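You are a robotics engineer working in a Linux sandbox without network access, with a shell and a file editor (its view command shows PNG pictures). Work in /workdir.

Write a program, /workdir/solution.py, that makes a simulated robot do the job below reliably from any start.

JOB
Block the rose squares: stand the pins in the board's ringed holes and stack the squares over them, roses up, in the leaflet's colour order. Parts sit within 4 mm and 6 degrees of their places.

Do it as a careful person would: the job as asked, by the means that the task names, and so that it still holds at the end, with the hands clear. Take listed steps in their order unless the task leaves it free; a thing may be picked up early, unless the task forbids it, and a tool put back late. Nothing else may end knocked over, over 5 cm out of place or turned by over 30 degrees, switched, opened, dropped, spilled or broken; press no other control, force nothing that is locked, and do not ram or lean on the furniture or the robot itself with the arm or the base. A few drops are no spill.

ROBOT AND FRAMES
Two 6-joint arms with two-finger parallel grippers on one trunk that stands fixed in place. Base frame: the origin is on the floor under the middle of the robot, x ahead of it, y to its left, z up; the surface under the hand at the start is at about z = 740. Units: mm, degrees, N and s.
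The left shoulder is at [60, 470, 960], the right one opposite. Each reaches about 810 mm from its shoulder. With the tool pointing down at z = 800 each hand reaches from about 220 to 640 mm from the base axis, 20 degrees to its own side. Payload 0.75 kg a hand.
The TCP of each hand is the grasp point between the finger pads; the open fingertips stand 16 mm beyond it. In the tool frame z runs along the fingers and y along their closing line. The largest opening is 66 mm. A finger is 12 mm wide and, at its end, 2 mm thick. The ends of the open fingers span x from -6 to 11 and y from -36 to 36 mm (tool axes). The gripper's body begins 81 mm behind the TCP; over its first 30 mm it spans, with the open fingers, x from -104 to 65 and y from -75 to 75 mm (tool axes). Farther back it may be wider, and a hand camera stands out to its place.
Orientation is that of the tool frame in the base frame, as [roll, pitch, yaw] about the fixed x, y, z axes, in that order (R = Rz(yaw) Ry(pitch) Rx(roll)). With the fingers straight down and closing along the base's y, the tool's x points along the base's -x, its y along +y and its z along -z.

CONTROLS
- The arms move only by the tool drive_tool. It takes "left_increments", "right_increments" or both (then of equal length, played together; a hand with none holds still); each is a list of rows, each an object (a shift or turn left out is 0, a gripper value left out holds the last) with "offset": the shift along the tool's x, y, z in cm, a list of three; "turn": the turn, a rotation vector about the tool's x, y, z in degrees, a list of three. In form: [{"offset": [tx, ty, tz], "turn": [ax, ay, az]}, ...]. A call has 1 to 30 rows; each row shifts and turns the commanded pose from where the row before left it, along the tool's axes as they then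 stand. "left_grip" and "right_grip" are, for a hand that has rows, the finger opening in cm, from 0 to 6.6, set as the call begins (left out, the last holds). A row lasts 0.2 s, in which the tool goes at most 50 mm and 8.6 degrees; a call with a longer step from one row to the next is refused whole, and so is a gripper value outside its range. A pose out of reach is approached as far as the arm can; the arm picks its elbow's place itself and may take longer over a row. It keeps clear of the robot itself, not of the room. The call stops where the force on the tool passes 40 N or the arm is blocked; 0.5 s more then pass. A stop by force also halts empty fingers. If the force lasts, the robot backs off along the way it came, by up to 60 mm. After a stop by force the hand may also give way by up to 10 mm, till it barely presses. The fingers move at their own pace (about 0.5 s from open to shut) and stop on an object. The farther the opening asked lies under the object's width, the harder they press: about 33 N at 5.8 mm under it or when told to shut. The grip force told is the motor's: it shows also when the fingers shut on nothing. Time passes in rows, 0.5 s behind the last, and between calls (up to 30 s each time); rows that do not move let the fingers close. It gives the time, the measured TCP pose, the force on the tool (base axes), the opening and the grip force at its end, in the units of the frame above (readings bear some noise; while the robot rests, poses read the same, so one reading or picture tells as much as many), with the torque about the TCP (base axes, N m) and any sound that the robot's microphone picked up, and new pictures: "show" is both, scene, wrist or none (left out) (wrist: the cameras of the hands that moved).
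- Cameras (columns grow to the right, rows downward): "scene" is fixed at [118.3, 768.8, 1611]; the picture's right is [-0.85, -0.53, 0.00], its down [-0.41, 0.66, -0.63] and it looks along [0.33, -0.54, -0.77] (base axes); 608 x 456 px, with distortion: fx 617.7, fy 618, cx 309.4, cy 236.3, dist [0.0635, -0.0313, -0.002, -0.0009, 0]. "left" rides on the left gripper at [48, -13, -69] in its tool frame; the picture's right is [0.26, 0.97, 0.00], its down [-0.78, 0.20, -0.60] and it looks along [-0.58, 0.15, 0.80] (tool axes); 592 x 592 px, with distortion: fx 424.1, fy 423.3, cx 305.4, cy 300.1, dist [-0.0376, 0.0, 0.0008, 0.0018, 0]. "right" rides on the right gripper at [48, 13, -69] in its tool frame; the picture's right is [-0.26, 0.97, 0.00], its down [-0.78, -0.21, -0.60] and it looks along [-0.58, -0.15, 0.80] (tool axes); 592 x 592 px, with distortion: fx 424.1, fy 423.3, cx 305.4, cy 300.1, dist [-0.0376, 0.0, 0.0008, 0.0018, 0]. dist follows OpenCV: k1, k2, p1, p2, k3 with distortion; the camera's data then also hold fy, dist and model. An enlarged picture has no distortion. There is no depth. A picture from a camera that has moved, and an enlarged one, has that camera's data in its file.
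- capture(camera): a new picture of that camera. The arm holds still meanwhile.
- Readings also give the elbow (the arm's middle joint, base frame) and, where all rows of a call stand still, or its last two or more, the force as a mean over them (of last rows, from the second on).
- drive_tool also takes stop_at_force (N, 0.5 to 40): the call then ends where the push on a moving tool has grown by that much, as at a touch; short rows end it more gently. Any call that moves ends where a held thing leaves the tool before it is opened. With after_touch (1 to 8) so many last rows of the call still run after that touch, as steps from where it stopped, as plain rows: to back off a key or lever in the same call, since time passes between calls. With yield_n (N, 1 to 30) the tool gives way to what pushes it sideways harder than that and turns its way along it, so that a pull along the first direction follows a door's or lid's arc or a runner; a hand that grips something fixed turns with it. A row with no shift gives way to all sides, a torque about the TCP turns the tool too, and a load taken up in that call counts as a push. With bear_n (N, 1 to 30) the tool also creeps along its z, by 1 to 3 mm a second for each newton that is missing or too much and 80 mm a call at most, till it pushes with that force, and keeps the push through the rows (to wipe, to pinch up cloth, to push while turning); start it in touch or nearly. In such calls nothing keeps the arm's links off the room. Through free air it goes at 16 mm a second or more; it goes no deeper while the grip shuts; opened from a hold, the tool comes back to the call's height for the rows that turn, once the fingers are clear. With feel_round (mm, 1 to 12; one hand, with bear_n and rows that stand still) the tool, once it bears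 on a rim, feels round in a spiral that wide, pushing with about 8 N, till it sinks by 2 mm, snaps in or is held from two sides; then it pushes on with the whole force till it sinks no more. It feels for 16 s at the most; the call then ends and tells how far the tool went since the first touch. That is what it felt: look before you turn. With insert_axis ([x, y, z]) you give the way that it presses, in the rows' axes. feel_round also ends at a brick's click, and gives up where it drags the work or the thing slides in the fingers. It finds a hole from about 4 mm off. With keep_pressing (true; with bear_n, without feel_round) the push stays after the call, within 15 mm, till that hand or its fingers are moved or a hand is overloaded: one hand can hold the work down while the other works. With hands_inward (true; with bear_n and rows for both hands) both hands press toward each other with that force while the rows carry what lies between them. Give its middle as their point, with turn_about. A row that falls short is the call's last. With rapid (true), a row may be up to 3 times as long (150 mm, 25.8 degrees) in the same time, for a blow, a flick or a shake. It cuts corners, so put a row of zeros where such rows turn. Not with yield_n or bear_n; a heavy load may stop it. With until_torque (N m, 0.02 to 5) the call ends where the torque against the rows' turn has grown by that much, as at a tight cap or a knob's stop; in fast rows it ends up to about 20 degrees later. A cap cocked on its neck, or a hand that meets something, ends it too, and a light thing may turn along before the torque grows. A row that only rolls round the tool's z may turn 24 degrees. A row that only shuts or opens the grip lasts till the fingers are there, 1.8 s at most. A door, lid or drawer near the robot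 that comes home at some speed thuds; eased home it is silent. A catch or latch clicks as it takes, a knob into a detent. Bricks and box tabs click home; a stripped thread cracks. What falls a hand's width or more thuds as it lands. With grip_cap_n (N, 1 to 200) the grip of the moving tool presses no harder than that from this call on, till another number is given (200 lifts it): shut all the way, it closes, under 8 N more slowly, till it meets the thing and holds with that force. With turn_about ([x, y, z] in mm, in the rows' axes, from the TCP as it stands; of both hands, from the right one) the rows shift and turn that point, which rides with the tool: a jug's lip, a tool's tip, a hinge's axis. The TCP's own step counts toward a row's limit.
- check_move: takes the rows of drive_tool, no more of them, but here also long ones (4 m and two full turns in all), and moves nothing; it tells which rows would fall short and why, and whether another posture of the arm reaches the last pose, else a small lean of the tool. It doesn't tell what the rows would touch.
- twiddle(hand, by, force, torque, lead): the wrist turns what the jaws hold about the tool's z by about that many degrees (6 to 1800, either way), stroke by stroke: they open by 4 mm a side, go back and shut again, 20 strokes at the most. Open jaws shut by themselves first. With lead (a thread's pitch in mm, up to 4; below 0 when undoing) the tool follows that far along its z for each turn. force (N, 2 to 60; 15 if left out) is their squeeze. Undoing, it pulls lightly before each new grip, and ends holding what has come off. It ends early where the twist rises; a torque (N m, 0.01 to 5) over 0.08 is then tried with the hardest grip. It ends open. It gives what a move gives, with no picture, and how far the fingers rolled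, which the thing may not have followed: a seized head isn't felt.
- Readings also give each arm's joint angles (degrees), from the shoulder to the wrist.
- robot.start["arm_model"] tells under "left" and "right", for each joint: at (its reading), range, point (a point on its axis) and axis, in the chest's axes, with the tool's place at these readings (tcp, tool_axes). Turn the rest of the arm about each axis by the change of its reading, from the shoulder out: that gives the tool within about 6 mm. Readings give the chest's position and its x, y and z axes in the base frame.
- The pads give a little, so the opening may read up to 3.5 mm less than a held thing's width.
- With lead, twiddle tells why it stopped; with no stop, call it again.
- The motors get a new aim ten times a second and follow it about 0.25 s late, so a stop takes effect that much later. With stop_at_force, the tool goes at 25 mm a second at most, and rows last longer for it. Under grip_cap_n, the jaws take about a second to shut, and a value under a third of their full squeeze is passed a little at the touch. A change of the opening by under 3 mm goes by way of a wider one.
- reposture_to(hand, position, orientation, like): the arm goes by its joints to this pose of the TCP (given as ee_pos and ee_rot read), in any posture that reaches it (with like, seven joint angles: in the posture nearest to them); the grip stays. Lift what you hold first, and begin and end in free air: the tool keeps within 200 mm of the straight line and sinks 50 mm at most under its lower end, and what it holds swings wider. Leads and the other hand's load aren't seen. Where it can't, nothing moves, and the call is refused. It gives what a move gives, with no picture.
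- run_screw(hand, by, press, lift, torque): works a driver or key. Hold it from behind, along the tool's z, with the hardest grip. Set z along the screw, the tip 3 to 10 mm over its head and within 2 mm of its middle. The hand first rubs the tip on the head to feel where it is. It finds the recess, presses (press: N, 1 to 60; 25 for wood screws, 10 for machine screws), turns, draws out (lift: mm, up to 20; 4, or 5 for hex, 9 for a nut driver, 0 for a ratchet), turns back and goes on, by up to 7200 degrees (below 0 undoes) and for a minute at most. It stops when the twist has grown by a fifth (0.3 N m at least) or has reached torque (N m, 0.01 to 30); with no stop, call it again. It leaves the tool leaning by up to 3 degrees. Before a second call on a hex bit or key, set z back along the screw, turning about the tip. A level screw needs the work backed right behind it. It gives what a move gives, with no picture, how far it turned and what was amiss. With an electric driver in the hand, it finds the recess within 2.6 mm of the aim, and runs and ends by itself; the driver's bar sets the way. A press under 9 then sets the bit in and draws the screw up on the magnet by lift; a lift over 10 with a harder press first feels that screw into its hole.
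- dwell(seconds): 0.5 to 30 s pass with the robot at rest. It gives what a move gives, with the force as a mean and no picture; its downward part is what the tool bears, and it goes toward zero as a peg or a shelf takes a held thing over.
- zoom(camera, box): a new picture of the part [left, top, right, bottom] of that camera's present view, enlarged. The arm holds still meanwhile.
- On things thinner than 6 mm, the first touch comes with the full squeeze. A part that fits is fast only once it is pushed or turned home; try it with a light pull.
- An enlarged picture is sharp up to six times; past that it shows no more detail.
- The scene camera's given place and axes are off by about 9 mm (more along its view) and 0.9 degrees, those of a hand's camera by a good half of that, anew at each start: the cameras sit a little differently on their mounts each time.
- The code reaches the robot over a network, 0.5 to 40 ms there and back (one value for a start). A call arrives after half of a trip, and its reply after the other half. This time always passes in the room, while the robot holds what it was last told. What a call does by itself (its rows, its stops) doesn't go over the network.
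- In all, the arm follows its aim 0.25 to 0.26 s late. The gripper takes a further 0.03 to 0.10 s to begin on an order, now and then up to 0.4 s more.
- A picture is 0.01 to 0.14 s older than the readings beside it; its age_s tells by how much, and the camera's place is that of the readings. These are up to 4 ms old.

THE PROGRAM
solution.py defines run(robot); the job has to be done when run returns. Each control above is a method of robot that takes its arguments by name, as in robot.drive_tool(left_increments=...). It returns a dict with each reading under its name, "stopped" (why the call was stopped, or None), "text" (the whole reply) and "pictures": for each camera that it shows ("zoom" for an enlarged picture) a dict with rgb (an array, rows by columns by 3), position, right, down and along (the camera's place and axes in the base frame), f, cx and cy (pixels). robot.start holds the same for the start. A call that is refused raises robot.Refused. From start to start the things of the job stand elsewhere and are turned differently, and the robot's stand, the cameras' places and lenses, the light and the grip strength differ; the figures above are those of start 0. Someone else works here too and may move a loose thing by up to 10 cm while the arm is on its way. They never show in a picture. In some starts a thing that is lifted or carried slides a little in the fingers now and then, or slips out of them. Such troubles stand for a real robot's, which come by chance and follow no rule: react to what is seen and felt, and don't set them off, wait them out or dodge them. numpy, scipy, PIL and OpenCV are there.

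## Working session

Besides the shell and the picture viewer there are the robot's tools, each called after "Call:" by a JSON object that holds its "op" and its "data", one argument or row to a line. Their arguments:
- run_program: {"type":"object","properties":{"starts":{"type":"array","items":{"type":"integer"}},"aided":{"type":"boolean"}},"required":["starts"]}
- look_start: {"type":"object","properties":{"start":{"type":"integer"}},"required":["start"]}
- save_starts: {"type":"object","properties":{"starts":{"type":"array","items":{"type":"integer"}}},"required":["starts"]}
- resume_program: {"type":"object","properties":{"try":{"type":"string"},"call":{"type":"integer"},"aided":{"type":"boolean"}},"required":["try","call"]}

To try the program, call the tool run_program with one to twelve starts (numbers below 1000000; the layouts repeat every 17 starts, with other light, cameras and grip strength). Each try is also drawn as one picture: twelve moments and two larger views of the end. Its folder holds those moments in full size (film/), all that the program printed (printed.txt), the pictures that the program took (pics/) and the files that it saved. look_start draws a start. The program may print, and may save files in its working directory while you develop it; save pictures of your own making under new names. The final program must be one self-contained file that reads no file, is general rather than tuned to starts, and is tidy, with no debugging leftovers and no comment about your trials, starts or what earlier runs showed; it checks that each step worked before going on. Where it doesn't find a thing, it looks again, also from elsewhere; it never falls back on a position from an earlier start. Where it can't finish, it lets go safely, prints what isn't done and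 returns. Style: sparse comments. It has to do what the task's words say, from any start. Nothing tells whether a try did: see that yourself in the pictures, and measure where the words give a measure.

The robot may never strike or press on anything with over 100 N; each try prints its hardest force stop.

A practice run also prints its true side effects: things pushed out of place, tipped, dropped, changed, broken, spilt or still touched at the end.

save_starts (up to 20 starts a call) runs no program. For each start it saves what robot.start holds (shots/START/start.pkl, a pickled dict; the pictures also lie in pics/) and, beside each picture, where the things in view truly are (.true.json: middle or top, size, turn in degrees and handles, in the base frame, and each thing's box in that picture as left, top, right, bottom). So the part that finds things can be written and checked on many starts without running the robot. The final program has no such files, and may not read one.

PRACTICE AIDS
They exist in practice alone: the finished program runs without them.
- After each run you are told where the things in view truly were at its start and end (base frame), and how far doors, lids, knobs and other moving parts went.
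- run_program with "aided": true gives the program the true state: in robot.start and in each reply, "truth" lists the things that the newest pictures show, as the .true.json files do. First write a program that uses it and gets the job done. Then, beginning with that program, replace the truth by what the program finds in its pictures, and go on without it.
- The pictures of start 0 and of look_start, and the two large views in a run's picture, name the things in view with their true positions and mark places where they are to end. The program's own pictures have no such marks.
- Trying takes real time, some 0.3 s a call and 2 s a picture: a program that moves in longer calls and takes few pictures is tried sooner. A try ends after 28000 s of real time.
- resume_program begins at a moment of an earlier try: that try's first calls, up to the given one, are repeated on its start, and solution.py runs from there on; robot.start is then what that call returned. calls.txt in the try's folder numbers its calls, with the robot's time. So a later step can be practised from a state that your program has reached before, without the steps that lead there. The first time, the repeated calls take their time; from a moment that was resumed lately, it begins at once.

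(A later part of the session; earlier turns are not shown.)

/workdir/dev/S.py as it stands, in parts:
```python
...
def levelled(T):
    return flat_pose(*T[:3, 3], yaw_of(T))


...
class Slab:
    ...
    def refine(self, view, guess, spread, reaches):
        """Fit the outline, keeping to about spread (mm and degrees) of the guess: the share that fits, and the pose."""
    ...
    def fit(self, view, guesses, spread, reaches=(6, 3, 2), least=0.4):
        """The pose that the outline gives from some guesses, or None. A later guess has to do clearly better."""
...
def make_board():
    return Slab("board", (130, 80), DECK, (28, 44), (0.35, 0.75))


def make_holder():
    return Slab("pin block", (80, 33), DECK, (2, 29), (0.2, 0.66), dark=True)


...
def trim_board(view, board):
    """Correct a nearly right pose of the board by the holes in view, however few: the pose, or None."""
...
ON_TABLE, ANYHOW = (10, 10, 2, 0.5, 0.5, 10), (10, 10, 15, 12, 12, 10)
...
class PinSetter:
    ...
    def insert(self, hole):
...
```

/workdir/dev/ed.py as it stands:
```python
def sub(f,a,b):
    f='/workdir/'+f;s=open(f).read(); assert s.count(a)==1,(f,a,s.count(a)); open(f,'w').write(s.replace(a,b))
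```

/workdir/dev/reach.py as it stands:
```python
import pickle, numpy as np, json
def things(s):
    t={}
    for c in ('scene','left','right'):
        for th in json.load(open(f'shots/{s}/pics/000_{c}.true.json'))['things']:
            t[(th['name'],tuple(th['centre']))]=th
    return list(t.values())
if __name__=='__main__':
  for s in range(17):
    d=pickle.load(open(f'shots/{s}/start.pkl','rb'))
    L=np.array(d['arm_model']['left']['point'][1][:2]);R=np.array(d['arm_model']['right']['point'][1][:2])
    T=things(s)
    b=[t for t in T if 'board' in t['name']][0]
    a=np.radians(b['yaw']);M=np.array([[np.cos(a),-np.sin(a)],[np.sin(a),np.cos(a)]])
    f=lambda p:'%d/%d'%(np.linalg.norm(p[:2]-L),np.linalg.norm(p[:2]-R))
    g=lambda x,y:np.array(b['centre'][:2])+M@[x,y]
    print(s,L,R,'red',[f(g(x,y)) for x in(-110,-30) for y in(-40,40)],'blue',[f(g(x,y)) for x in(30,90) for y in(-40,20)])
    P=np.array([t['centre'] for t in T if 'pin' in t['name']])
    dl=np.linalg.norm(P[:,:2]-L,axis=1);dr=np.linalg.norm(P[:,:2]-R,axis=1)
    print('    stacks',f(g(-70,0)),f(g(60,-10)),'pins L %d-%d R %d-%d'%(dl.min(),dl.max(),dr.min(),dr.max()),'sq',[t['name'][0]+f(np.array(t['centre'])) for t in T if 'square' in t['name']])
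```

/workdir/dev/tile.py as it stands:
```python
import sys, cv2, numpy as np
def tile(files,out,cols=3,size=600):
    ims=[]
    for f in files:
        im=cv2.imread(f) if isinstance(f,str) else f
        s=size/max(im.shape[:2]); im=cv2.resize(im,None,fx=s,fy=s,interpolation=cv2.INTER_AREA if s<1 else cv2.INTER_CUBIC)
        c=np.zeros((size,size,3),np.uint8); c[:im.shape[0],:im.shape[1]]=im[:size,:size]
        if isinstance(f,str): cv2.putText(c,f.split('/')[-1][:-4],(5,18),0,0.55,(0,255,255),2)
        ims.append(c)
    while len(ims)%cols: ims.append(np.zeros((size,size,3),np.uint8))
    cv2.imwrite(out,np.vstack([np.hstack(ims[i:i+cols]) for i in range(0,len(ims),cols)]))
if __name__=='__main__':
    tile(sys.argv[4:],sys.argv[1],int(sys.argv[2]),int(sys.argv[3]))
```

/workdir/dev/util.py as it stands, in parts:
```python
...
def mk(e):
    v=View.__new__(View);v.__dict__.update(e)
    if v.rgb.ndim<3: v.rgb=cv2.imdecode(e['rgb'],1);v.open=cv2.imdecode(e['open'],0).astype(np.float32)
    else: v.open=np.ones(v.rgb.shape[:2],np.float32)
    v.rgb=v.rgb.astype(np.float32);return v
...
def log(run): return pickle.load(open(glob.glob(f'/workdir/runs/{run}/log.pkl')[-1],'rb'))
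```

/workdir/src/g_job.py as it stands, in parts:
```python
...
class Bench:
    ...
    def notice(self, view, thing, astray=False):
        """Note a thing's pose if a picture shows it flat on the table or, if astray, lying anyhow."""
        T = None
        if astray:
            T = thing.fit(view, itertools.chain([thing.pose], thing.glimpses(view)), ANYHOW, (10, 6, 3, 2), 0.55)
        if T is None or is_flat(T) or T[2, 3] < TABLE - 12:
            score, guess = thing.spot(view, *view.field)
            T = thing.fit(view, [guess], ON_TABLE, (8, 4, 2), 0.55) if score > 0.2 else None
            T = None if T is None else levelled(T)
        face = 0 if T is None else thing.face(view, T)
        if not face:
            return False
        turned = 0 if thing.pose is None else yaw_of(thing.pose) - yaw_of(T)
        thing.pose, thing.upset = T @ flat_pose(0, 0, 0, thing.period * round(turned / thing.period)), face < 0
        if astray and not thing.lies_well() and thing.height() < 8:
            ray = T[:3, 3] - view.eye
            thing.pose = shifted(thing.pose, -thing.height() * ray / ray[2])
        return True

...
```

View /workdir/dev/t.png

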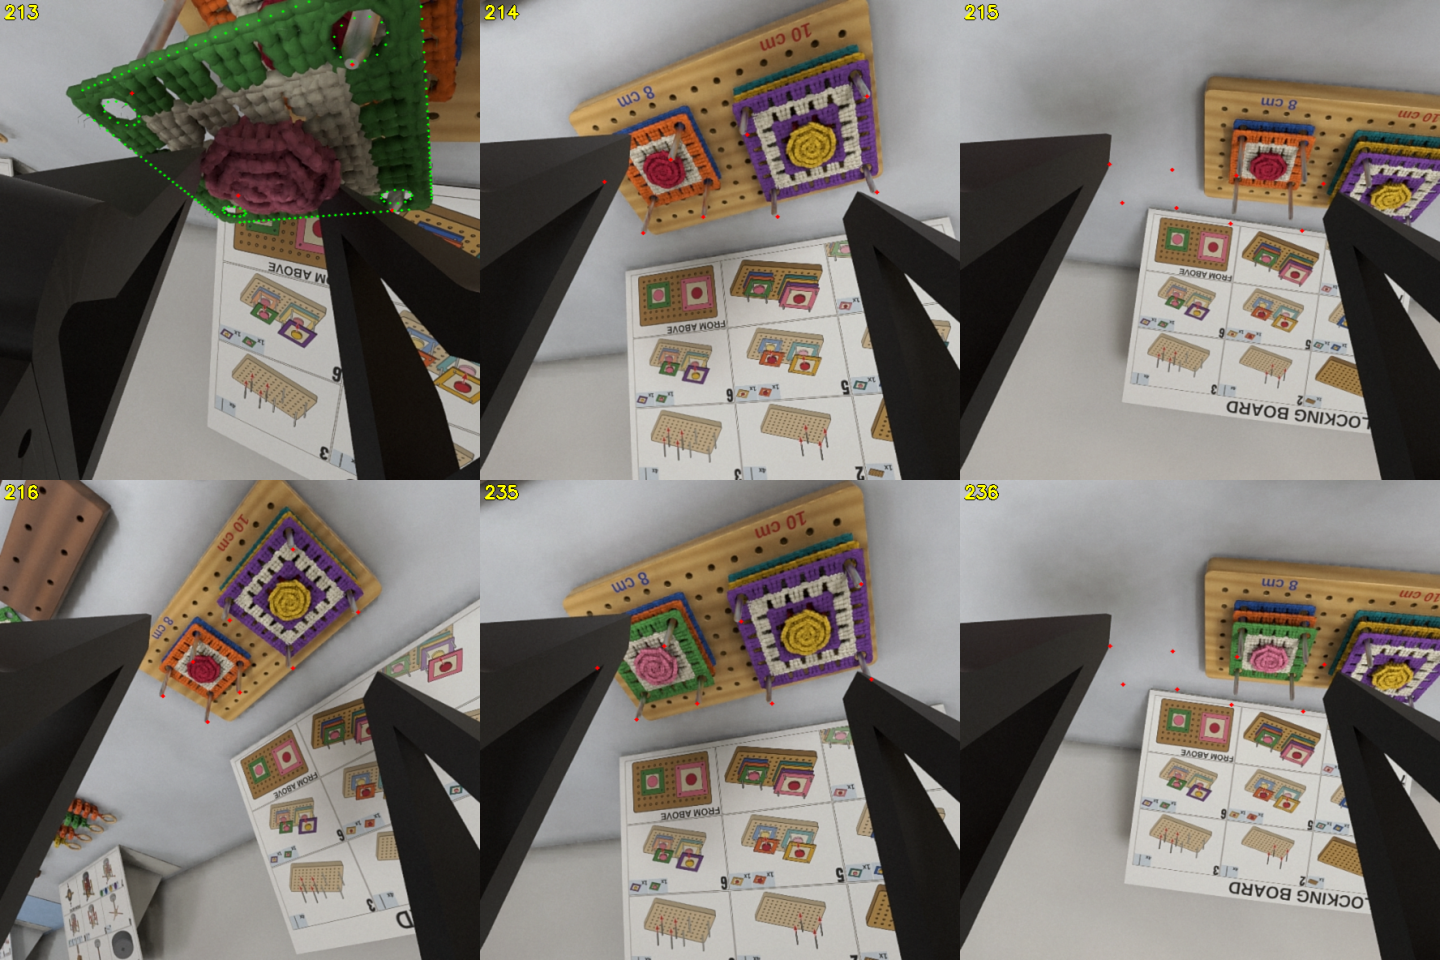

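```bash
cd /workdir; cat dev/util.py; cat > dev/t_fb.py <<'EOF'
from util import *
import glob
bd=make_board();ho=make_holder()
for r in sys.argv[1:]:
  for d in sorted(glob.glob('/workdir/runs/%s*'%r)):
    try: L=log(d.split('/')[-1])
    except Exception as ex: continue
    for i,e in enumerate(L):
        for name,g,T,sup in e.get('fits',[]):
            if name not in('board',) or e['tag']=='cal': continue
            v=mk(e);th=bd;prev=e['board']
            s,T2=th.refine(v,prev,ON_TABLE,(8,4,2))
            f=lambda T:None if T is None else (T-prev)[:2,3].round(1)
            print(d[-12:],i,e['tag'],'spot',f(g),sup,f(T),'| prev',round(s,2),f(T2), 'holes',None if T is None else trim_board(v,levelled(T)) is not None)
EOF
cd dev; python3 t_fb.py 044 043 036 034 2>&1 | tail -80
```

```text
import pickle,sys,glob,time; sys.path.insert(0,'/workdir/dev')
from S import *
from reach import things
from tile import tile
np.set_printoptions(precision=2,suppress=True,linewidth=200)
def mk(e):
    v=View.__new__(View);v.__dict__.update(e)
    if v.rgb.ndim<3: v.rgb=cv2.imdecode(e['rgb'],1);v.open=cv2.imdecode(e['open'],0).astype(np.float32)
    else: v.open=np.ones(v.rgb.shape[:2],np.float32)
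    v.rgb=v.rgb.astype(np.float32);return v
def bgr(v): return np.ascontiguousarray(np.clip(v.rgb,0,255).astype(np.uint8)[...,::-1])
def dots(im,px,c=(0,255,0),r=1):
    for p in np.reshape(px,(-1,2)): cv2.circle(im,(int(np.clip(p[0],-1e4,1e4)*16),int(np.clip(p[1],-1e4,1e4)*16)),r*16,c,-1,cv2.LINE_AA,4)
    return im
def label(im,s): cv2.putText(im,str(s),(5,22),0,.7,(0,0,0),4);cv2.putText(im,str(s),(5,22),0,.7,(0,255,255),2);return im
class Fake:
    def __init__(s,n): s.start=pickle.load(open(f'/workdir/shots/{n%17}/start.pkl','rb'))
def log(run): return pickle.load(open(glob.glob(f'/workdir/runs/{run}/log.pkl')[-1],'rb'))
/044_start10 101 teal spot [2.5 0. ] [0.99] [ 1.2 -0.3] | prev 0.99 [ 1.3 -0.2] holes True
/044_start10 117 blue spot [2.5 2.5] [0.97] [1.2 0.3] | prev 0.97 [1.3 0.3] holes True
/044_start10 129 blue spot [2.5 2.5] [0.99] [ 1.2 -0.2] | prev 0.99 [ 1.3 -0.2] holes True
/044_start10 144 blue spot [2.5 2.5] [0.98] [ 2.3 -0.1] | prev 0.98 [ 2.4 -0.1] holes True
/044_start10 169 yellow spot [2.5 2.5] [0.99] [ 0.8 -0.2] | prev 0.99 [ 0.8 -0.2] holes True
/044_start10 188 orange spot [2.5 2.5] [1.0] [ 2.  -0.1] | prev 1.0 [ 2.2 -0.1] holes True
/044_start10 207 purple spot [2.5 2.5] [0.99] [0.8 0.1] | prev 0.99 [0.8 0.1] holes True
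/044_start10 231 green spot [ 5.  -2.5] [0.95] [2.5 0.3] | prev 0.95 [2.5 0.4] holes True
/044_start10 250 pink spot [ 2.5 -2.5] [0.95] [1.1 0.5] | prev 0.93 [1.2 0.5] holes True
s/044_start6 26 pin spot [5. 0.] [1.0] [ 4.2 -1.8] | prev 1.0 [ 4.1 -1.8] holes True
s/044_start6 84 teal spot [2.5 2.5] [0.98] [1.1 0.6] | prev 0.97 [1.1 0.5] holes True
s/044_start6 100 blue spot [2.5 5. ] [0.97] [1.3 0.4] | prev 0.97 [1.3 0.4] holes True
s/044_start6 112 blue spot [2.5 5. ] [0.98] [1.5 0.3] | prev 0.98 [1.5 0.3] holes True
s/044_start6 127 blue spot [2.5 5. ] [0.97] [1.4 0.4] | prev 0.98 [1.4 0.4] holes True
s/044_start6 152 yellow spot [2.5 2.5] [0.98] [1.4 0.4] | prev 0.98 [1.4 0.4] holes True
s/044_start6 171 orange spot [2.5 2.5] [0.99] [1.6 0.4] | prev 0.99 [1.6 0.4] holes True
s/044_start6 190 purple spot [2.5 2.5] [0.98] [0.7 0.4] | prev 0.98 [0.7 0.4] holes True
s/044_start6 214 green spot [   5.  -117.5] [0.65] [   6.7 -122.4] | prev 0.96 [1.2 0.2] holes True
s/044_start6 215 green spot [ -7.5 122.5] [0.8] [ -3.5 121.6] | prev 0.34 [2.8 2.2] holes True
s/044_start6 216 green spot [ 0. -0.] [0.98] [-1.6 -0.3] | prev 0.98 [-1.4 -0.4] holes True
s/044_start6 235 pink spot [   7.5 -117.5] [0.69] [   7.2 -122.7] | prev 0.96 [1.7 0.3] holes True
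s/044_start6 236 pink spot [-10.  122.5] [0.82] [ -3.9 121.9] | prev 0.33 [2.4 2.1] holes True
s/044_start6 237 pink spot [0.  2.5] [0.97] [-1.6 -0.4] | prev 0.96 [-1.5 -0.5] holes True
/044_start83 26 pin spot [7.5 0. ] [1.0] [ 6.9 -1.1] | prev 1.0 [ 7.  -1.1] holes True
/044_start83 84 teal spot [2.5 0. ] [0.95] [ 2.1 -0.4] | prev 0.95 [ 2.2 -0.4] holes True
/044_start83 100 blue spot [5.  2.5] [0.95] [ 2.7 -0.3] | prev 0.95 [ 2.7 -0.3] holes True
/044_start83 115 blue spot [2.5 2.5] [0.94] [ 1.4 -0.3] | prev 0.94 [ 1.4 -0.3] holes True
/044_start83 137 yellow spot [ 2.5 -0. ] [0.93] [ 1.7 -0.6] | prev 0.93 [ 1.7 -0.6] holes True
/044_start83 161 yellow spot [2.5 0. ] [0.94] [ 2.3 -0.9] | prev 0.94 [ 2.4 -0.9] holes True
/044_start83 180 orange spot [2.5 0. ] [0.94] [ 1.5 -0.3] | prev 0.94 [ 1.5 -0.3] holes True
/044_start83 199 purple spot [ 2.5 -0. ] [0.95] [ 2.2 -0.8] | prev 0.95 [ 2.3 -0.8] holes True
/044_start83 223 green spot [ 2.5 -2.5] [0.68] [ 2.1 -0.3] | prev 0.67 [ 2.1 -0.3] holes True
/044_start83 237 green spot [ 0.  -2.5] [0.68] [ 2.1 -0.5] | prev 0.68 [ 2.1 -0.5] holes True
/044_start83 263 pink spot [ 2.5 -2.5] [0.66] [ 2.8 -0.6] | prev 0.66 [ 2.9 -0.6] holes True
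s/044_start9 100 teal spot [2.5 2.5] [0.97] [1.2 0.2] | prev 0.97 [1.2 0.2] holes True
s/044_start9 116 blue spot [2.5 2.5] [0.99] [ 1.2 -0.1] | prev 0.99 [ 1.2 -0.1] holes True
s/044_start9 128 blue spot [2.5 2.5] [0.99] [1.5 0.4] | prev 0.98 [1.7 0.4] holes True
s/044_start9 143 blue spot [2.5 2.5] [0.98] [ 0.7 -0. ] | prev 0.99 [ 0.8 -0. ] holes True
s/044_start9 168 yellow spot [2.5 2.5] [0.98] [1.4 0.1] | prev 0.98 [1.4 0.1] holes True
s/044_start9 187 orange spot [5.  2.5] [0.98] [1.1 0. ] | prev 0.98 [ 1.1 -0. ] holes True
s/044_start9 206 purple spot [5.  2.5] [0.98] [1.  0.4] | prev 0.98 [0.8 0.4] holes True
s/044_start9 230 green spot [ 5.  -2.5] [0.96] [1.4 0.6] | prev 0.98 [1.4 0.6] holes True
s/044_start9 249 pink spot [ 5. -5.] [0.99] [1.2 0.1] | prev 0.99 [1.1 0.2] holes True
/043_start69 158 pink spot [ 5.  -2.5] [0.8] [1.1 0.1] | prev 0.8 [1.  0.1] holes True
/043_start74 25 pin spot [7.5 0. ] [1.0] [ 5.3 -2. ] | prev 1.0 [ 5.3 -2. ] holes True
/043_start83 26 pin spot [5. 0.] [1.0] [5.6 0. ] | prev 1.0 [5.7 0. ] holes True
/043_start84 79 teal spot [2.5 0. ] [0.98] [ 1.7 -0.3] | prev 0.98 [ 1.8 -0.2] holes True
/036_start39 112 yellow spot [2.5 0. ] [0.98] [ 1.1 -0.1] | prev 0.98 [ 1.1 -0.1] holes True
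/036_start39 144 green spot [ 2.5 -2.5] [0.79] [ 0.7 -0.2] | prev 0.79 [ 0.8 -0.2] holes True
/036_start47 112 yellow spot [2.5 2.5] [0.97] [0.6 0.1] | prev 0.97 [0.7 0.1] holes True
/036_start48 141 green spot [ 5. -5.] [0.98] [0.7 0.3] | prev 0.97 [0.7 0.3] holes True
/036_start51 29 pin spot [ 7.5 -2.5] [0.97] [ 1.7 -0.5] | prev 0.98 [ 1.7 -0.4] holes True
/036_start52 121 purple spot [2.5 2.5] [0.98] [0.7 0.7] | prev 0.98 [0.7 0.7] holes True
/034_start20 32 pin spot [2.5 2.5] [1.0] [0.9 0.6] | prev 1.0 [0.9 0.6] holes True
/034_start20 61 pin spot [2.5 0. ] [1.01] [ 0.8 -0.2] | prev 1.01 [ 0.8 -0.2] holes True
/034_start20 68 pin spot [2.5 2.5] [1.0] [0.9 0.6] | prev 1.0 [0.9 0.6] holes True
/034_start20 73 pin spot [2.5 0. ] [1.01] [0.6 0.2] | prev 1.01 [0.6 0.2] holes True
/034_start20 85 pin spot [2.5 0. ] [0.98] [ 0.2 -0.7] | prev 0.98 [ 0.2 -0.7] holes True
/034_start21 22 pin spot [2.5 0. ] [1.0] [ 0.6 -0.2] | prev 1.0 [ 0.6 -0.1] holes True
/034_start21 292 pin spot [ 2.5 -0. ] [0.99] [ 0.6 -0.4] | prev 0.98 [ 0.6 -0.3] holes True
/034_start21 346 pin spot [2.5 0. ] [0.96] [1.7 0.3] | prev 0.96 [1.7 0.3] holes True
/034_start21 400 pin spot [2.5 0. ] [0.98] [0.5 0.5] | prev 0.98 [0.5 0.5] holes True
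/034_start21 437 pin spot [2.5 0. ] [0.99] [ 0.8 -0.3] | prev 0.99 [ 0.8 -0.3] holes True
/034_start21 477 pin spot [ 2.5 -0. ] [0.98] [ 0.8 -0.1] | prev 0.98 [ 0.8 -0.1] holes True
/034_start21 514 pin spot [2.5 0. ] [0.99] [ 1.1 -0.1] | prev 0.99 [ 1.2 -0.1] holes True
/034_start21 554 pin spot [2.5 0. ] [0.96] [0.8 0.2] | prev 0.96 [0.8 0.2] holes True
/034_start21 591 pin spot [2.5 0. ] [0.98] [0.7 0.1] | prev 0.99 [0.8 0.1] holes True
/034_start22 57 pin spot [ 2.5 -0. ] [0.96] [1.3 0.4] | prev 0.96 [1.3 0.4] holes True
/034_start22 65 pin spot [2.5 0. ] [0.96] [ 0.9 -0.2] | prev 0.96 [ 0.9 -0.2] holes True
/034_start22 91 pin spot [2.5 2.5] [0.9] [ 1.9 -0.8] | prev 0.91 [ 1.8 -0.8] holes True
/034_start25 50 pin spot [2.5 2.5] [0.98] [0.9 0.3] | prev 0.98 [1.  0.2] holes True
/034_start25 57 pin spot [2.5 2.5] [0.97] [ 1.2 -0.1] | prev 0.97 [ 1.2 -0.1] holes True
/034_start25 61 pin spot [2.5 2.5] [0.97] [1. 0.] | prev 0.97 [1. 0.] holes True
/034_start25 65 pin spot [5.  2.5] [0.99] [1.6 0.2] | prev 0.98 [1.6 0.2] holes True
/034_start25 69 pin spot [2.5 2.5] [0.98] [1.  0.2] | prev 0.98 [1.1 0.2] holes True
/034_start25 73 pin spot [2.5 2.5] [0.96] [1.3 0.1] | prev 0.97 [1.3 0.1] holes True
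```

```bash
cd /workdir; python3 - <<'EOF'
import sys; sys.path.insert(0,'dev')
from ed import sub
sub('src/g_job.py','''            T = thing.fit(view, [guess], ON_TABLE, (8, 4, 2), 0.55) if score > 0.2 else None
''','''            guesses = [thing.pose] * (thing is self.board) + [guess] * (score > 0.2)
            T = thing.fit(view, guesses, ON_TABLE, (8, 4, 2), 0.55)
''')
EOF
grep -n "guesses = \[thing.pose\]" -B4 -A4 src/g_job.py; cat src/a_geom.py src/b_cam.py src/e_hand.py
```

```text
110-        if astray:
111-            T = thing.fit(view, itertools.chain([thing.pose], thing.glimpses(view)), ANYHOW, (10, 6, 3, 2), 0.55)
112-        if T is None or is_flat(T) or T[2, 3] < TABLE - 12:
113-            score, guess = thing.spot(view, *view.field)
114:            guesses = [thing.pose] * (thing is self.board) + [guess] * (score > 0.2)
115-            T = thing.fit(view, guesses, ON_TABLE, (8, 4, 2), 0.55)
116-            T = None if T is None else levelled(T)
117-        face = 0 if T is None else thing.face(view, T)
118-        if not face:
"""Stand the pins in the blocking board and stack the rose squares over them."""
import contextlib
import functools
import itertools

import cv2
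import numpy as np
from scipy.optimize import least_squares
from scipy.spatial.transform import Rotation

UP = np.array([0.0, 0.0, 1.0])
TABLE = 740.0
DECK = 25.0
PIN_LENGTH, PIN_RADIUS, HOLE_DEPTH = 85.0, 2.5, 18.3
STANDING = PIN_LENGTH - HOLE_DEPTH
PIN_TOP = TABLE + DECK + STANDING


# ---------------------------------------------------------------- geometry

def norm(v, axis=None):
    return np.linalg.norm(v, axis=axis)


def unit(v):
    return v / norm(v, -1)[..., None]


def turn(vector):
    return cv2.Rodrigues(np.radians(np.asarray(vector, float)))[0]


def turn_of(R):
    return Rotation.from_matrix(R[:3, :3]).as_rotvec(degrees=True)


def pose(R=np.eye(3), p=(0, 0, 0)):
    T = np.eye(4)
    T[:3, :3], T[:3, 3] = R, p
    return T


def flat_pose(x, y, z, yaw):
    return pose(turn([0, 0, yaw]), [x, y, z])


def nudge(six):
    return pose(turn(six[3:6]), six[:3])


def inverse(T):
    return pose(T[:3, :3].T, -T[:3, :3].T @ T[:3, 3])


def carry(T, points):
    return np.asarray(points, float) @ T[:3, :3].T + T[:3, 3]


def shifted(T, by):
    return pose(T[:3, :3], T[:3, 3] + by)


def pivoted(T, point, vector):
    return pose(p=point) @ pose(turn(vector)) @ shifted(T, -point)


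def circle(count):
    angles = np.arange(count) * 2 * np.pi / count
    return np.c_[np.cos(angles), np.sin(angles), 0 * angles]


def corners(x, y):
    return np.array([[-x, -y, 0], [-x, y, 0], [x, -y, 0], [x, y, 0]], float)


def bearing(v):
    return np.degrees(np.arctan2(v[1], v[0]))


def yaw_of(T):
    return bearing(T[:2, 0])


def lean_of(axis):
    return np.degrees(np.arccos(np.clip(axis[2] / norm(axis), -1, 1)))


def wrap(angle, period=360.0):
    return (angle + period / 2) % period - period / 2


def levelled(T):
    return flat_pose(*T[:3, 3], yaw_of(T))


def blend(A, B, share):
    R = turn(share * turn_of(B[:3, :3] @ A[:3, :3].T)) @ A[:3, :3]
    return pose(R, A[:3, 3] + share * (B[:3, 3] - A[:3, 3]))


def hand_axes(heading, tilt):
    """Fingers down, then swung by tilt towards the heading; the closing line stays level."""
    return turn([0, 0, heading]) @ turn([0, -tilt, 0]) @ np.diag([-1.0, 1.0, -1.0])


def heading_of(T):
    return bearing(T[:2, 1]) - 90


def hand_at(point, heading, tilt, pad):
    R = hand_axes(heading, tilt)
    return pose(R, point - R @ pad)


def cheapest(options):
    """An option's first entry is its cost."""
    return min(options, key=lambda option: option[0])


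class Trouble(Exception):
    pass


# ---------------------------------------------------------------- pictures

def white_of(rgb):
    pixels = rgb.reshape(-1, 3)[::7].astype(float)
    top = pixels.max(1)
    pixels = pixels[(top > 80) & (top < 250) & (pixels.min(1) > 0.7 * top)]
    return np.median(pixels / pixels.mean(1, keepdims=True), 0) if len(pixels) > 200 else np.ones(3)


def sample(image, pixels):
    pixels = np.clip(pixels, -1e4, 1e4).astype(np.float32)
    return cv2.remap(image, pixels[..., 0], pixels[..., 1], cv2.INTER_LINEAR, borderValue=0)


def chroma(rgb):
    r, g, b = np.moveaxis(np.log(rgb + 12), -1, 0)
    return np.stack([r - g, b - (r + g) / 2], -1)


class View:
    """A picture with its lens and the best known pose of its camera."""

    def __init__(self, picture, white=1.0):
        self.rgb = np.ascontiguousarray(picture["rgb"] / white, np.float32)
        self.open = np.ones(self.rgb.shape[:2], np.float32)
        u, _, vt = np.linalg.svd(np.array([picture["right"], picture["down"], picture["along"]], float).T)
        self.pose = pose(u @ vt, picture["position"])
        self.K = np.array([[picture["f"], 0, picture["cx"]],
                           [0, picture.get("fy", picture["f"]), picture["cy"]], [0, 0, 1.0]])
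        self.dist = np.array(picture.get("dist", np.zeros(5)), float)

    @property
    def eye(self):
        return self.pose[:3, 3]

    def project(self, local):
        z = np.maximum(local[..., 2], 1e-3)
        x, y = local[..., 0] / z, local[..., 1] / z
        k1, k2, p1, p2, k3 = self.dist
        r = np.minimum(x * x + y * y, 1.5)
        gain = 1 + r * (k1 + r * (k2 + r * k3))
        u = x * gain + 2 * p1 * x * y + p2 * (r + 2 * x * x)
        v = y * gain + p1 * (r + 2 * y * y) + 2 * p2 * x * y
        return np.stack([self.K[0, 0] * u + self.K[0, 2], self.K[1, 1] * v + self.K[1, 2]], -1)

    def pixels(self, points):
        return self.project(carry(inverse(self.pose), points))

    def pale(self):
        """1 where the picture is as light and colourless as the table."""
        top = self.rgb.max(2)
        return ((self.rgb.min(2) > 0.7 * top) & (top > 0.4 * np.percentile(top, 85))).astype(np.float32)

    def cover(self, points):
        """Mark what a convex body hides."""
        local = carry(inverse(self.pose), points)
        if (local[:, 2] > 5).any():
            hull = cv2.convexHull(self.project(local[local[:, 2] > 5]).astype(np.int32))
            cv2.fillConvexPoly(self.open, hull, 0)
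            cv2.polylines(self.open, [hull], True, 0, int(self.K[0, 0] / 60))

    def plan(self, frame, half, scale, image=None):
        """The picture laid flat on the xy plane of a frame, at scale pixels a millimetre."""
        xs, ys = (np.arange(-h * scale, h * scale + 1) / scale for h in half)
        T = inverse(self.pose) @ frame
        local = xs[None, :, None] * T[:3, 0] + ys[:, None, None] * T[:3, 1] + T[:3, 3]
        return sample(self.rgb if image is None else image, self.project(local))

    def locate(self, points, pixels, guess):
        """The pose of a thing whose points lie at these pixels."""
        T = inverse(self.pose) @ guess
        r, t = cv2.solvePnPRefineLM(np.ascontiguousarray(points), np.ascontiguousarray(pixels), self.K,
                                    self.dist, cv2.Rodrigues(T[:3, :3])[0], T[:3, 3:].copy())
        return self.pose @ pose(cv2.Rodrigues(r)[0], t.ravel())


# ---------------------------------------------------------------- the hand's shape

# Sections of a finger: z, its span in x, and its span in y beyond half the opening.
FINGER = np.array([[-76, -21, 19, 0, 27], [-60, -21, 19, 7, 27], [-50, -30, 26, 7, 26], [-38, -26, 18, 5.7, 24],
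                   [0, -9, 11, 1.7, 9], [16, -3.5, 8.6, 0, 2]])
BODY = np.array([[[-22, -75, -95], [19, 75, -73]], [[-36, -75, -115], [30, 75, -90]],
                 [[43, -23, -94], [64, -7, -72]], [[19, -23, -92], [43, -7, -82]],
                 [[-110, -25, -138], [-36, 25, -92]]], float)


def shell(low, high, spacing):
    """Points on the faces of a box; a flat box gives its outline."""
    low, high = np.asarray(low, float), np.asarray(high, float)
    axes = [np.linspace(a, b, int(np.ceil((b - a) / spacing)) + 1) for a, b in zip(low, high)]
    points = np.stack(np.meshgrid(*axes), -1).reshape(-1, 3)
    return points[(((points == low) | (points == high)) & (high > low)).any(1)]


def finger_shell():
    rings = []
    for z in np.arange(16, -77, -4):
        x0, x1, y0, y1 = (np.interp(z, FINGER[:, 0], column) for column in FINGER.T[1:])
        rings.append(shell([x0, y0, z], [x1, y1, z], 5))
    return np.vstack(rings)


FINGER_SHELL = finger_shell()
BODY_SHELL = np.vstack([shell(*box, 7) for box in BODY])


def hand_shell(side, opening):
    finger = FINGER_SHELL + [0, opening / 2, 0]
    return np.vstack([finger, finger * [1, -1, 1], BODY_SHELL * [1, 1 if side == "left" else -1, 1]])


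def clearance(points, pins, slabs):
    """The least gap from points to upright pins, given by their tops, and to things lying on the table."""
    points, gap = points[points[:, 2] < PIN_TOP + 20], 20.0
    if not len(points):
        return gap
    for top in pins:
        away = points - top
        away[:, 2] = np.maximum(away[:, 2], 0)
        gap = min(gap, np.sqrt(np.einsum("ij,ij->i", away, away).min()) - PIN_RADIUS)
    for slab in slabs:
        local = carry(inverse(slab.pose), points)
        gap = min(gap, np.maximum((abs(local[:, :2]) - slab.half).max(1), local[:, 2] - slab.thickness).min())
    return gap


def headroom(points, pins, margin):
    """How far points may sink before they come within a margin of upright pins."""
    room = np.inf
    for top in pins:
        near = np.square(points[:, :2] - top[:2]).sum(1) < (PIN_RADIUS + margin) ** 2
        room = min(room, points[near, 2].min(initial=np.inf) - top[2] - margin)
    return room


def fingertips(views):
    """Pixels of the open fingers' inner corners, from pictures with differing backgrounds."""
    value = cv2.GaussianBlur(np.median([view.rgb.max(2) for view in views], 0), (0, 0), 0.8)
    dark = value < 0.45 * np.median(value[:150]) + 0.55 * np.percentile(value, 12)
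    _, labels, stats, middles = cv2.connectedComponentsWithStats(dark.astype(np.uint8))
    pixels = []
    for side in (-1, 1):
        label = 1 + np.argmax(stats[1:, 4] * (side * (middles[1:, 0] - value.shape[1] / 2) > 0))
        y, x = np.nonzero(labels == label)
        outermost = np.argsort(side * x + y)[:3]
        pixels.append([x[outermost].mean() - 0.7 * side, y[outermost].mean() - 0.7])
    return np.array(pixels)
```

```bash
cd /workdir; cat src/f_arm.py
```

```text
# ---------------------------------------------------------------- the arms

LINKS = np.array([[0, 0, 0], [60, 0, 300], [0, 0, 200], [0, 0, 99.7], [0, 0, 104.7], [0, 0, 95.0]])
SIX = [0, 1, 3, 4, 5, 6]
TCP = np.zeros(3)
OPEN = 66.0
CRUISE = PIN_TOP + 65
TIP_CORNERS = np.array([[8.6, -OPEN / 2, 16], [8.6, OPEN / 2, 16]])
# Degrees by which a joint's command leads it: per millimetre of the hand's lever, and against its friction.
SAG = np.array([0, 0.00273, 0.00135, 0.0025, 0.0025, 0])
DRAG, DRAG_BY_LEVER = np.array([0.14, 0.485, 0.32, 0.1, 0.15, 0.12]), np.array([0, 0.0014, 0, 0, 0, 0])


class Arm:
    """One arm. Poses are true ones: the readings corrected by the calibrated joint offsets."""

    def __init__(self, robot, side):
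        self.robot, self.side, self.lens = robot, side, View(robot.start["pictures"][side])
        self.white = white_of(self.lens.rgb)
        model = robot.start["arm_model"][side]
        self.shoulder = np.add(robot.start["chest position"], model["point"][1])
        spin = [0, 0, np.sign(model["axis"][0][2])]
        self.axes = np.array([spin, [0, 1, 0], [0, 1, 0], spin, [0, 1, 0], spin])
        self.limits = np.array(model["range"])[SIX] + [[6, -6], [6, -1.5], [6, -6], [6, -6], [6, -6], [6, -6]]
        self.offsets, self.shift, self.trim = np.zeros(6), np.zeros(3), np.zeros((2, 6))
        self.take(robot.start)
        self.mount = self.told_mount = inverse(self.tool) @ self.lens.pose
        self.command, self.unreached, self.shut = None, [], False

    def chain(self, q):
        R, p, axes, points = np.eye(3), self.shoulder, [], []
        for axis, link, angle in zip(self.axes, LINKS, q):
            axes.append(R @ axis)
            points.append(p)
            R = R @ turn(axis * angle)
            p = p + R @ link
        return pose(R, p), np.array(axes), np.array(points)

    def forward(self, q):
        return self.chain(q)[0]

    def wrist(self, T):
        return T[:3, 3] - LINKS[4:, 2].sum() * T[:3, 2] - self.shoulder

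    def posture(self, T):
        """Joint angles for a pose, with the elbow up and the forearm rolled least; None if out of reach."""
        upper, fore = norm(LINKS[1]), LINKS[2, 2] + LINKS[3, 2]
        wrist = self.wrist(T)
        span, sign = norm(wrist), self.axes[0, 2]
        if not 170 < span < upper + fore - 7:
            return None
        crook = np.degrees(np.arctan2(LINKS[1, 0], LINKS[1, 2]))
        rise = np.degrees(np.arccos((upper ** 2 + span ** 2 - fore ** 2) / (2 * upper * span)))
        bend = 180 - np.degrees(np.arccos((upper ** 2 + fore ** 2 - span ** 2) / (2 * upper * fore)))
        slope = lean_of(wrist) - rise
        frame = turn([0, 0, bearing(wrist)]) @ turn([0, slope + bend, 0])
        z = frame.T @ T[:3, 2]
        roll = wrap(bearing(z), 180) if norm(z[:2]) > 1e-6 else 0.0
        frame = frame @ turn([0, 0, roll])
        z = frame.T @ T[:3, 2]
        pitch = bearing([z[2], z[0]])
        twist = bearing((frame @ turn([0, pitch, 0])).T @ T[:3, 0])
        q = np.array([sign * bearing(wrist), slope - crook, bend + crook, sign * roll, pitch, sign * twist])
        return q if np.all((q - self.offsets > self.limits[:, 0]) & (q - self.offsets < self.limits[:, 1])) else None

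    def strain(self, T, flex=1):
        """How awkward a pose is: near full stretch, with the forearm rolled far, or the wrist not bent one way."""
        q = self.posture(T)
        if q is None:
            return np.inf
        roll, pitch = abs(q[3]), flex * (q[4] - self.offsets[4])
        if pitch < 10 and roll > 3:
            return np.inf
        stretch = max(0, (norm(self.wrist(T)) - 570) / 6, q[1] - self.offsets[1] - self.limits[1, 1] + 4)
        return stretch + roll / 15 + max(0, 15 - pitch) / 5 + abs(q[5]) / 60 + 20 * self.missed(T)

    def missed(self, T):
        return sum(norm(T[:3, 3] - U[:3, 3]) < 30 and norm(turn_of(inverse(U) @ T)) < 12 for U in self.unreached)

    def radial(self, point):
        return bearing(point - self.shoulder)

    def solve(self, T, q, about=TCP, loose=False):
        """Joint angles near q that bring a point of the tool, and its axes, to those of T.

        If loose, the turn about the vertical gives way where it would cost a roll of the forearm.
        """
        q, goal, roll = np.array(q, float), carry(T, about), q[3]
        weights = np.array([3, 3, 0.2 if loose else 3])
        for _ in range(30):
            F, axes, points = self.chain(q)
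            point = carry(F, about)
            J = np.vstack([np.radians(np.cross(axes, point - points).T), (weights * axes).T, 0.15 * np.eye(6)[3]])
            error = np.r_[goal - point, weights * turn_of(T[:3, :3] @ F[:3, :3].T), 0.15 * (roll - q[3])]
            step = np.linalg.solve(J.T @ J + 0.02 * np.eye(6), J.T @ error)
            q += step / max(1, abs(step).max() / 12)
            if abs(step).max() < 0.003:
                break
        return q

    def take(self, reply):
        R = Rotation.from_euler("xyz", reply[self.side + "_ee_rot"], degrees=True).as_matrix()
        angles = np.array(reply[self.side + "_joint angles"])[SIX]
        self.q_read = self.solve(pose(R, reply[self.side + "_ee_pos"] + self.shift), angles)
        self.width, self.stopped, self.at_rest = reply[self.side + "_gripper_width"], reply["stopped"], False

    @property
    def q(self):
        return self.q_read + self.offsets

    @property
    def tool(self):
        return self.forward(self.q)

    @property
    def loaded(self):
        return self.shut and self.width > 0.6

    def look(self):
        """A picture taken at rest."""
        if not self.at_rest:
            self.take(self.robot.dwell(seconds=0.5))
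            self.at_rest = True
        view = View(self.robot.capture(camera=self.side)["pictures"][self.side], self.white)
        view.pose, view.q_read = self.tool @ self.mount, self.q_read
        finger = FINGER_SHELL[FINGER_SHELL[:, 2] > -62] + [0, self.width / 2, 0]
        for side in (-1, 1):
            view.cover(carry(self.tool, finger * [1, side, 1]))
        return view

    def aim(self, q, way=0):
        """The command that holds a posture, or brings the joints to it moving the given way."""
        T, axes, points = self.chain(q)
        lever = -np.einsum("ij,ij->i", np.cross(carry(T, [0, 0, -110]) - points, UP), axes)
        return q - self.offsets - SAG * lever + self.trim[0] + way * (DRAG + DRAG_BY_LEVER * abs(lever) + self.trim[1])

    def swing(self, q, halvings=2):
        """Go by the joints, through free air and without dipping. This also makes the commanded pose known."""
        if q is None:
            raise Trouble(f"a place is out of the {self.side} arm's reach")
        middle = self.forward((self.q + q) / 2)
        dip = min(self.tool[2, 3], self.forward(q)[2, 3]) - middle[2, 3]
        if dip > 15 and halvings:
            for goal in (self.solve(shifted(middle, dip * UP), (self.q + q) / 2), q):
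                self.swing(goal, halvings - 1)
            return
        aim = self.aim(q, np.sign(q - self.q) * (abs(q - self.q) > 0.3))
        T = shifted(self.forward(aim), -self.shift)
        angles = Rotation.from_matrix(T[:3, :3]).as_euler("xyz", degrees=True)
        try:
            self.take(self.robot.reposture_to(hand=self.side, position=T[:3, 3].tolist(), orientation=angles.tolist(),
                                              like=np.insert(aim, 2, 0).tolist()))
            self.command = self.aim(self.q) if self.stopped else aim
        except self.robot.Refused:
            if self.loaded:
                self.drive([self.aim(each) for each in np.linspace(self.q, q, int(abs(q - self.q).max() / 4) + 2)])
            if norm((self.tool - self.forward(q))[:3, 3]) > 25 or not self.loaded:
                self.unreached.append(self.forward(q))
                raise Trouble(f"the {self.side} arm found no way") from None

    def drive(self, aims, grip=None, **options):
        """Play a list of commanded joint angles; tells whether they ran to the end."""
        rows, T = [], self.forward(self.command)
        for aim in aims:
            begin, end = T, self.forward(aim)
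            step = inverse(begin) @ end
            parts = int(max(norm(step[:3, 3]) / 48, norm(turn_of(step)) / 8.2)) + 1
            for i in range(parts):
                step = inverse(T) @ blend(begin, end, (i + 1) / parts)
                rows.append({"offset": (step[:3, 3] / 10).tolist(), "turn": turn_of(step).tolist()})
                T = T @ step
        if grip is not None:
            options[self.side + "_grip"], self.shut = grip / 10, grip == 0
        for i in range(0, len(rows), 30):
            self.take(self.robot.drive_tool(**{self.side + "_increments": rows[i:i + 30]}, **options))
            if self.stopped:
                break
        miss = inverse(T) @ self.forward(self.aim(self.q))
        done = not self.stopped and norm(miss[:3, 3]) < 25 and norm(turn_of(miss)) < 5
        self.command = aims[-1] if done else self.aim(self.q)
        return done

    def move(self, T, step=25.0, about=TCP, loose=False, free=True, **options):
        """Go in a straight line, leading each joint by its friction; in free air, learn the leads."""
        q = last = outset = self.q
        begin, end = self.tool, self.forward(self.solve(T, q, about, loose))
        count = int(max(norm(end[:3, 3] - begin[:3, 3]) / step, norm(turn_of(inverse(begin) @ end)) / 6)) + 1
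        aims, way = [], np.zeros(6)
        for i in range(count):
            q = self.solve(blend(begin, end, (i + 1) / count), q, about)
            moving = abs(q - last) > 0.03
            way, last = np.where(moving, np.sign(q - last), way), np.where(moving, q, last)
            aims += [self.aim(outset, way)] * (i == 0) + [self.aim(q, way)]
        done = self.drive(aims + [aims[-1], self.aim(q)], **options)
        if done and free:
            error = np.clip(self.q - q, -0.5, 0.5) * (abs(self.q - outset) > 0.1) * abs(way)
            self.trim = np.clip(self.trim - 0.1 * np.array([error, error * way]), [[-1.5], [-0.3]], [[1.5], [1]])
        return done

    def settle(self, T, within, about=TCP, **how):
        """Move to a pose and correct the miss."""
        miss = 0
        for slack in (0, 0, 0, 0, 0.3, 0.6, 1, 2, 3, 4):
            self.move(T, about=about, **how)
            error = carry(self.tool, about) - carry(T, about)
            twist = 0 if how.get("loose") else norm(turn_of(inverse(T) @ self.tool))
            last, miss = miss, max(norm(error[:2]), abs(error[2]) / 1.5, twist)
            if miss < within + slack:
                return
            if min(last, miss) > 7:
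                break
        self.unreached.append(T)
        raise Trouble(f"the {self.side} hand did not get to its place")

    def rise(self, by, **how):
        return self.move(shifted(self.tool, by * UP), loose=True, **how)

    def withdraw(self):
        if self.tool[2, 3] < CRUISE - 25:
            self.rise(CRUISE - self.tool[2, 3])

    def travel(self, q):
        """Go to a posture over the tops of the pins."""
        self.withdraw()
        self.swing(q)

    def grip(self, opening, **options):
        self.drive([self.aim(self.q)] * 4, grip=opening, **options)

    def row_of(self, points):
        """The picture's row for points in the tool's frame."""
        return self.lens.project(carry(inverse(self.mount), points))[..., 1]

    def vantage(self, target, distance, swerve, tilt=0):
        """A posture from which the camera sees a point, a little above the fingers in its picture."""
        sight = self.mount @ [0, -0.26 * distance, 0.966 * distance, 1]
        for lean in range(int(tilt), 65, 3):
            R = hand_axes(self.radial(target) + swerve, lean)
            T = pose(R, target - R @ sight[:3])
            T[2, 3] = max(T[2, 3], PIN_TOP + 45)
            row = self.row_of(carry(inverse(T), target))
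            if self.posture(T) is not None and norm(self.wrist(T)) < 585 and row > 100 and not self.missed(T):
                return self.posture(T)
        return None

    def align(self, seen, known):
        """Move this arm's frame so that a thing seen at one pose lies at the other."""
        angle = wrap(yaw_of(known) - yaw_of(seen))
        shift = known[:3, 3] - self.shoulder - turn([0, 0, angle]) @ (seen[:3, 3] - self.shoulder)
        self.offsets[0] += angle * self.axes[0, 2]
        self.shoulder, self.shift = self.shoulder + shift, self.shift + shift

    def forget(self):
        self.offsets, self.mount = np.zeros(6), self.told_mount

    def calibrate(self, sightings, board, tips=None):
        """Fit the joint offsets, the camera's mount and the board's pose to its holes and to the fingertips."""
        spread = np.r_[0.3, 1, 1, 3, 3, 3, 6, 6, 6, 0.6, 0.6, 0.6, 50, 50, 2, 10]
        board = flat_pose(*board[:2, 3], TABLE, yaw_of(board))

        def unpack(x):
            return x[:6], self.told_mount @ nudge(x[6:12]), shifted(board, x[12:15]) @ flat_pose(0, 0, 0, x[15])

        def misses(T, points, pixels):
            local, lens = carry(T, points), self.lens
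            return ((lens.project(local) - pixels) * local[:, 2:] / lens.K[0, 0]).ravel()

        def misfit(x):
            offsets, mount, place = unpack(x)
            parts = [0.3 * x / spread]
            for view, points, pixels in sightings:
                T = inverse(self.forward(view.q_read + offsets) @ mount) @ place
                parts.append(misses(T, points, pixels) * 3 / len(points) ** 0.5)
            if tips is not None:
                parts.append(1.5 * misses(inverse(mount), TIP_CORNERS, tips))
            return np.concatenate(parts)

        fit = least_squares(misfit, np.zeros(16), x_scale=spread, max_nfev=30)
        self.offsets, self.mount, board = unpack(fit.x)
        return board, norm(fit.fun[16:]) / 3 / len(sightings) ** 0.5
```

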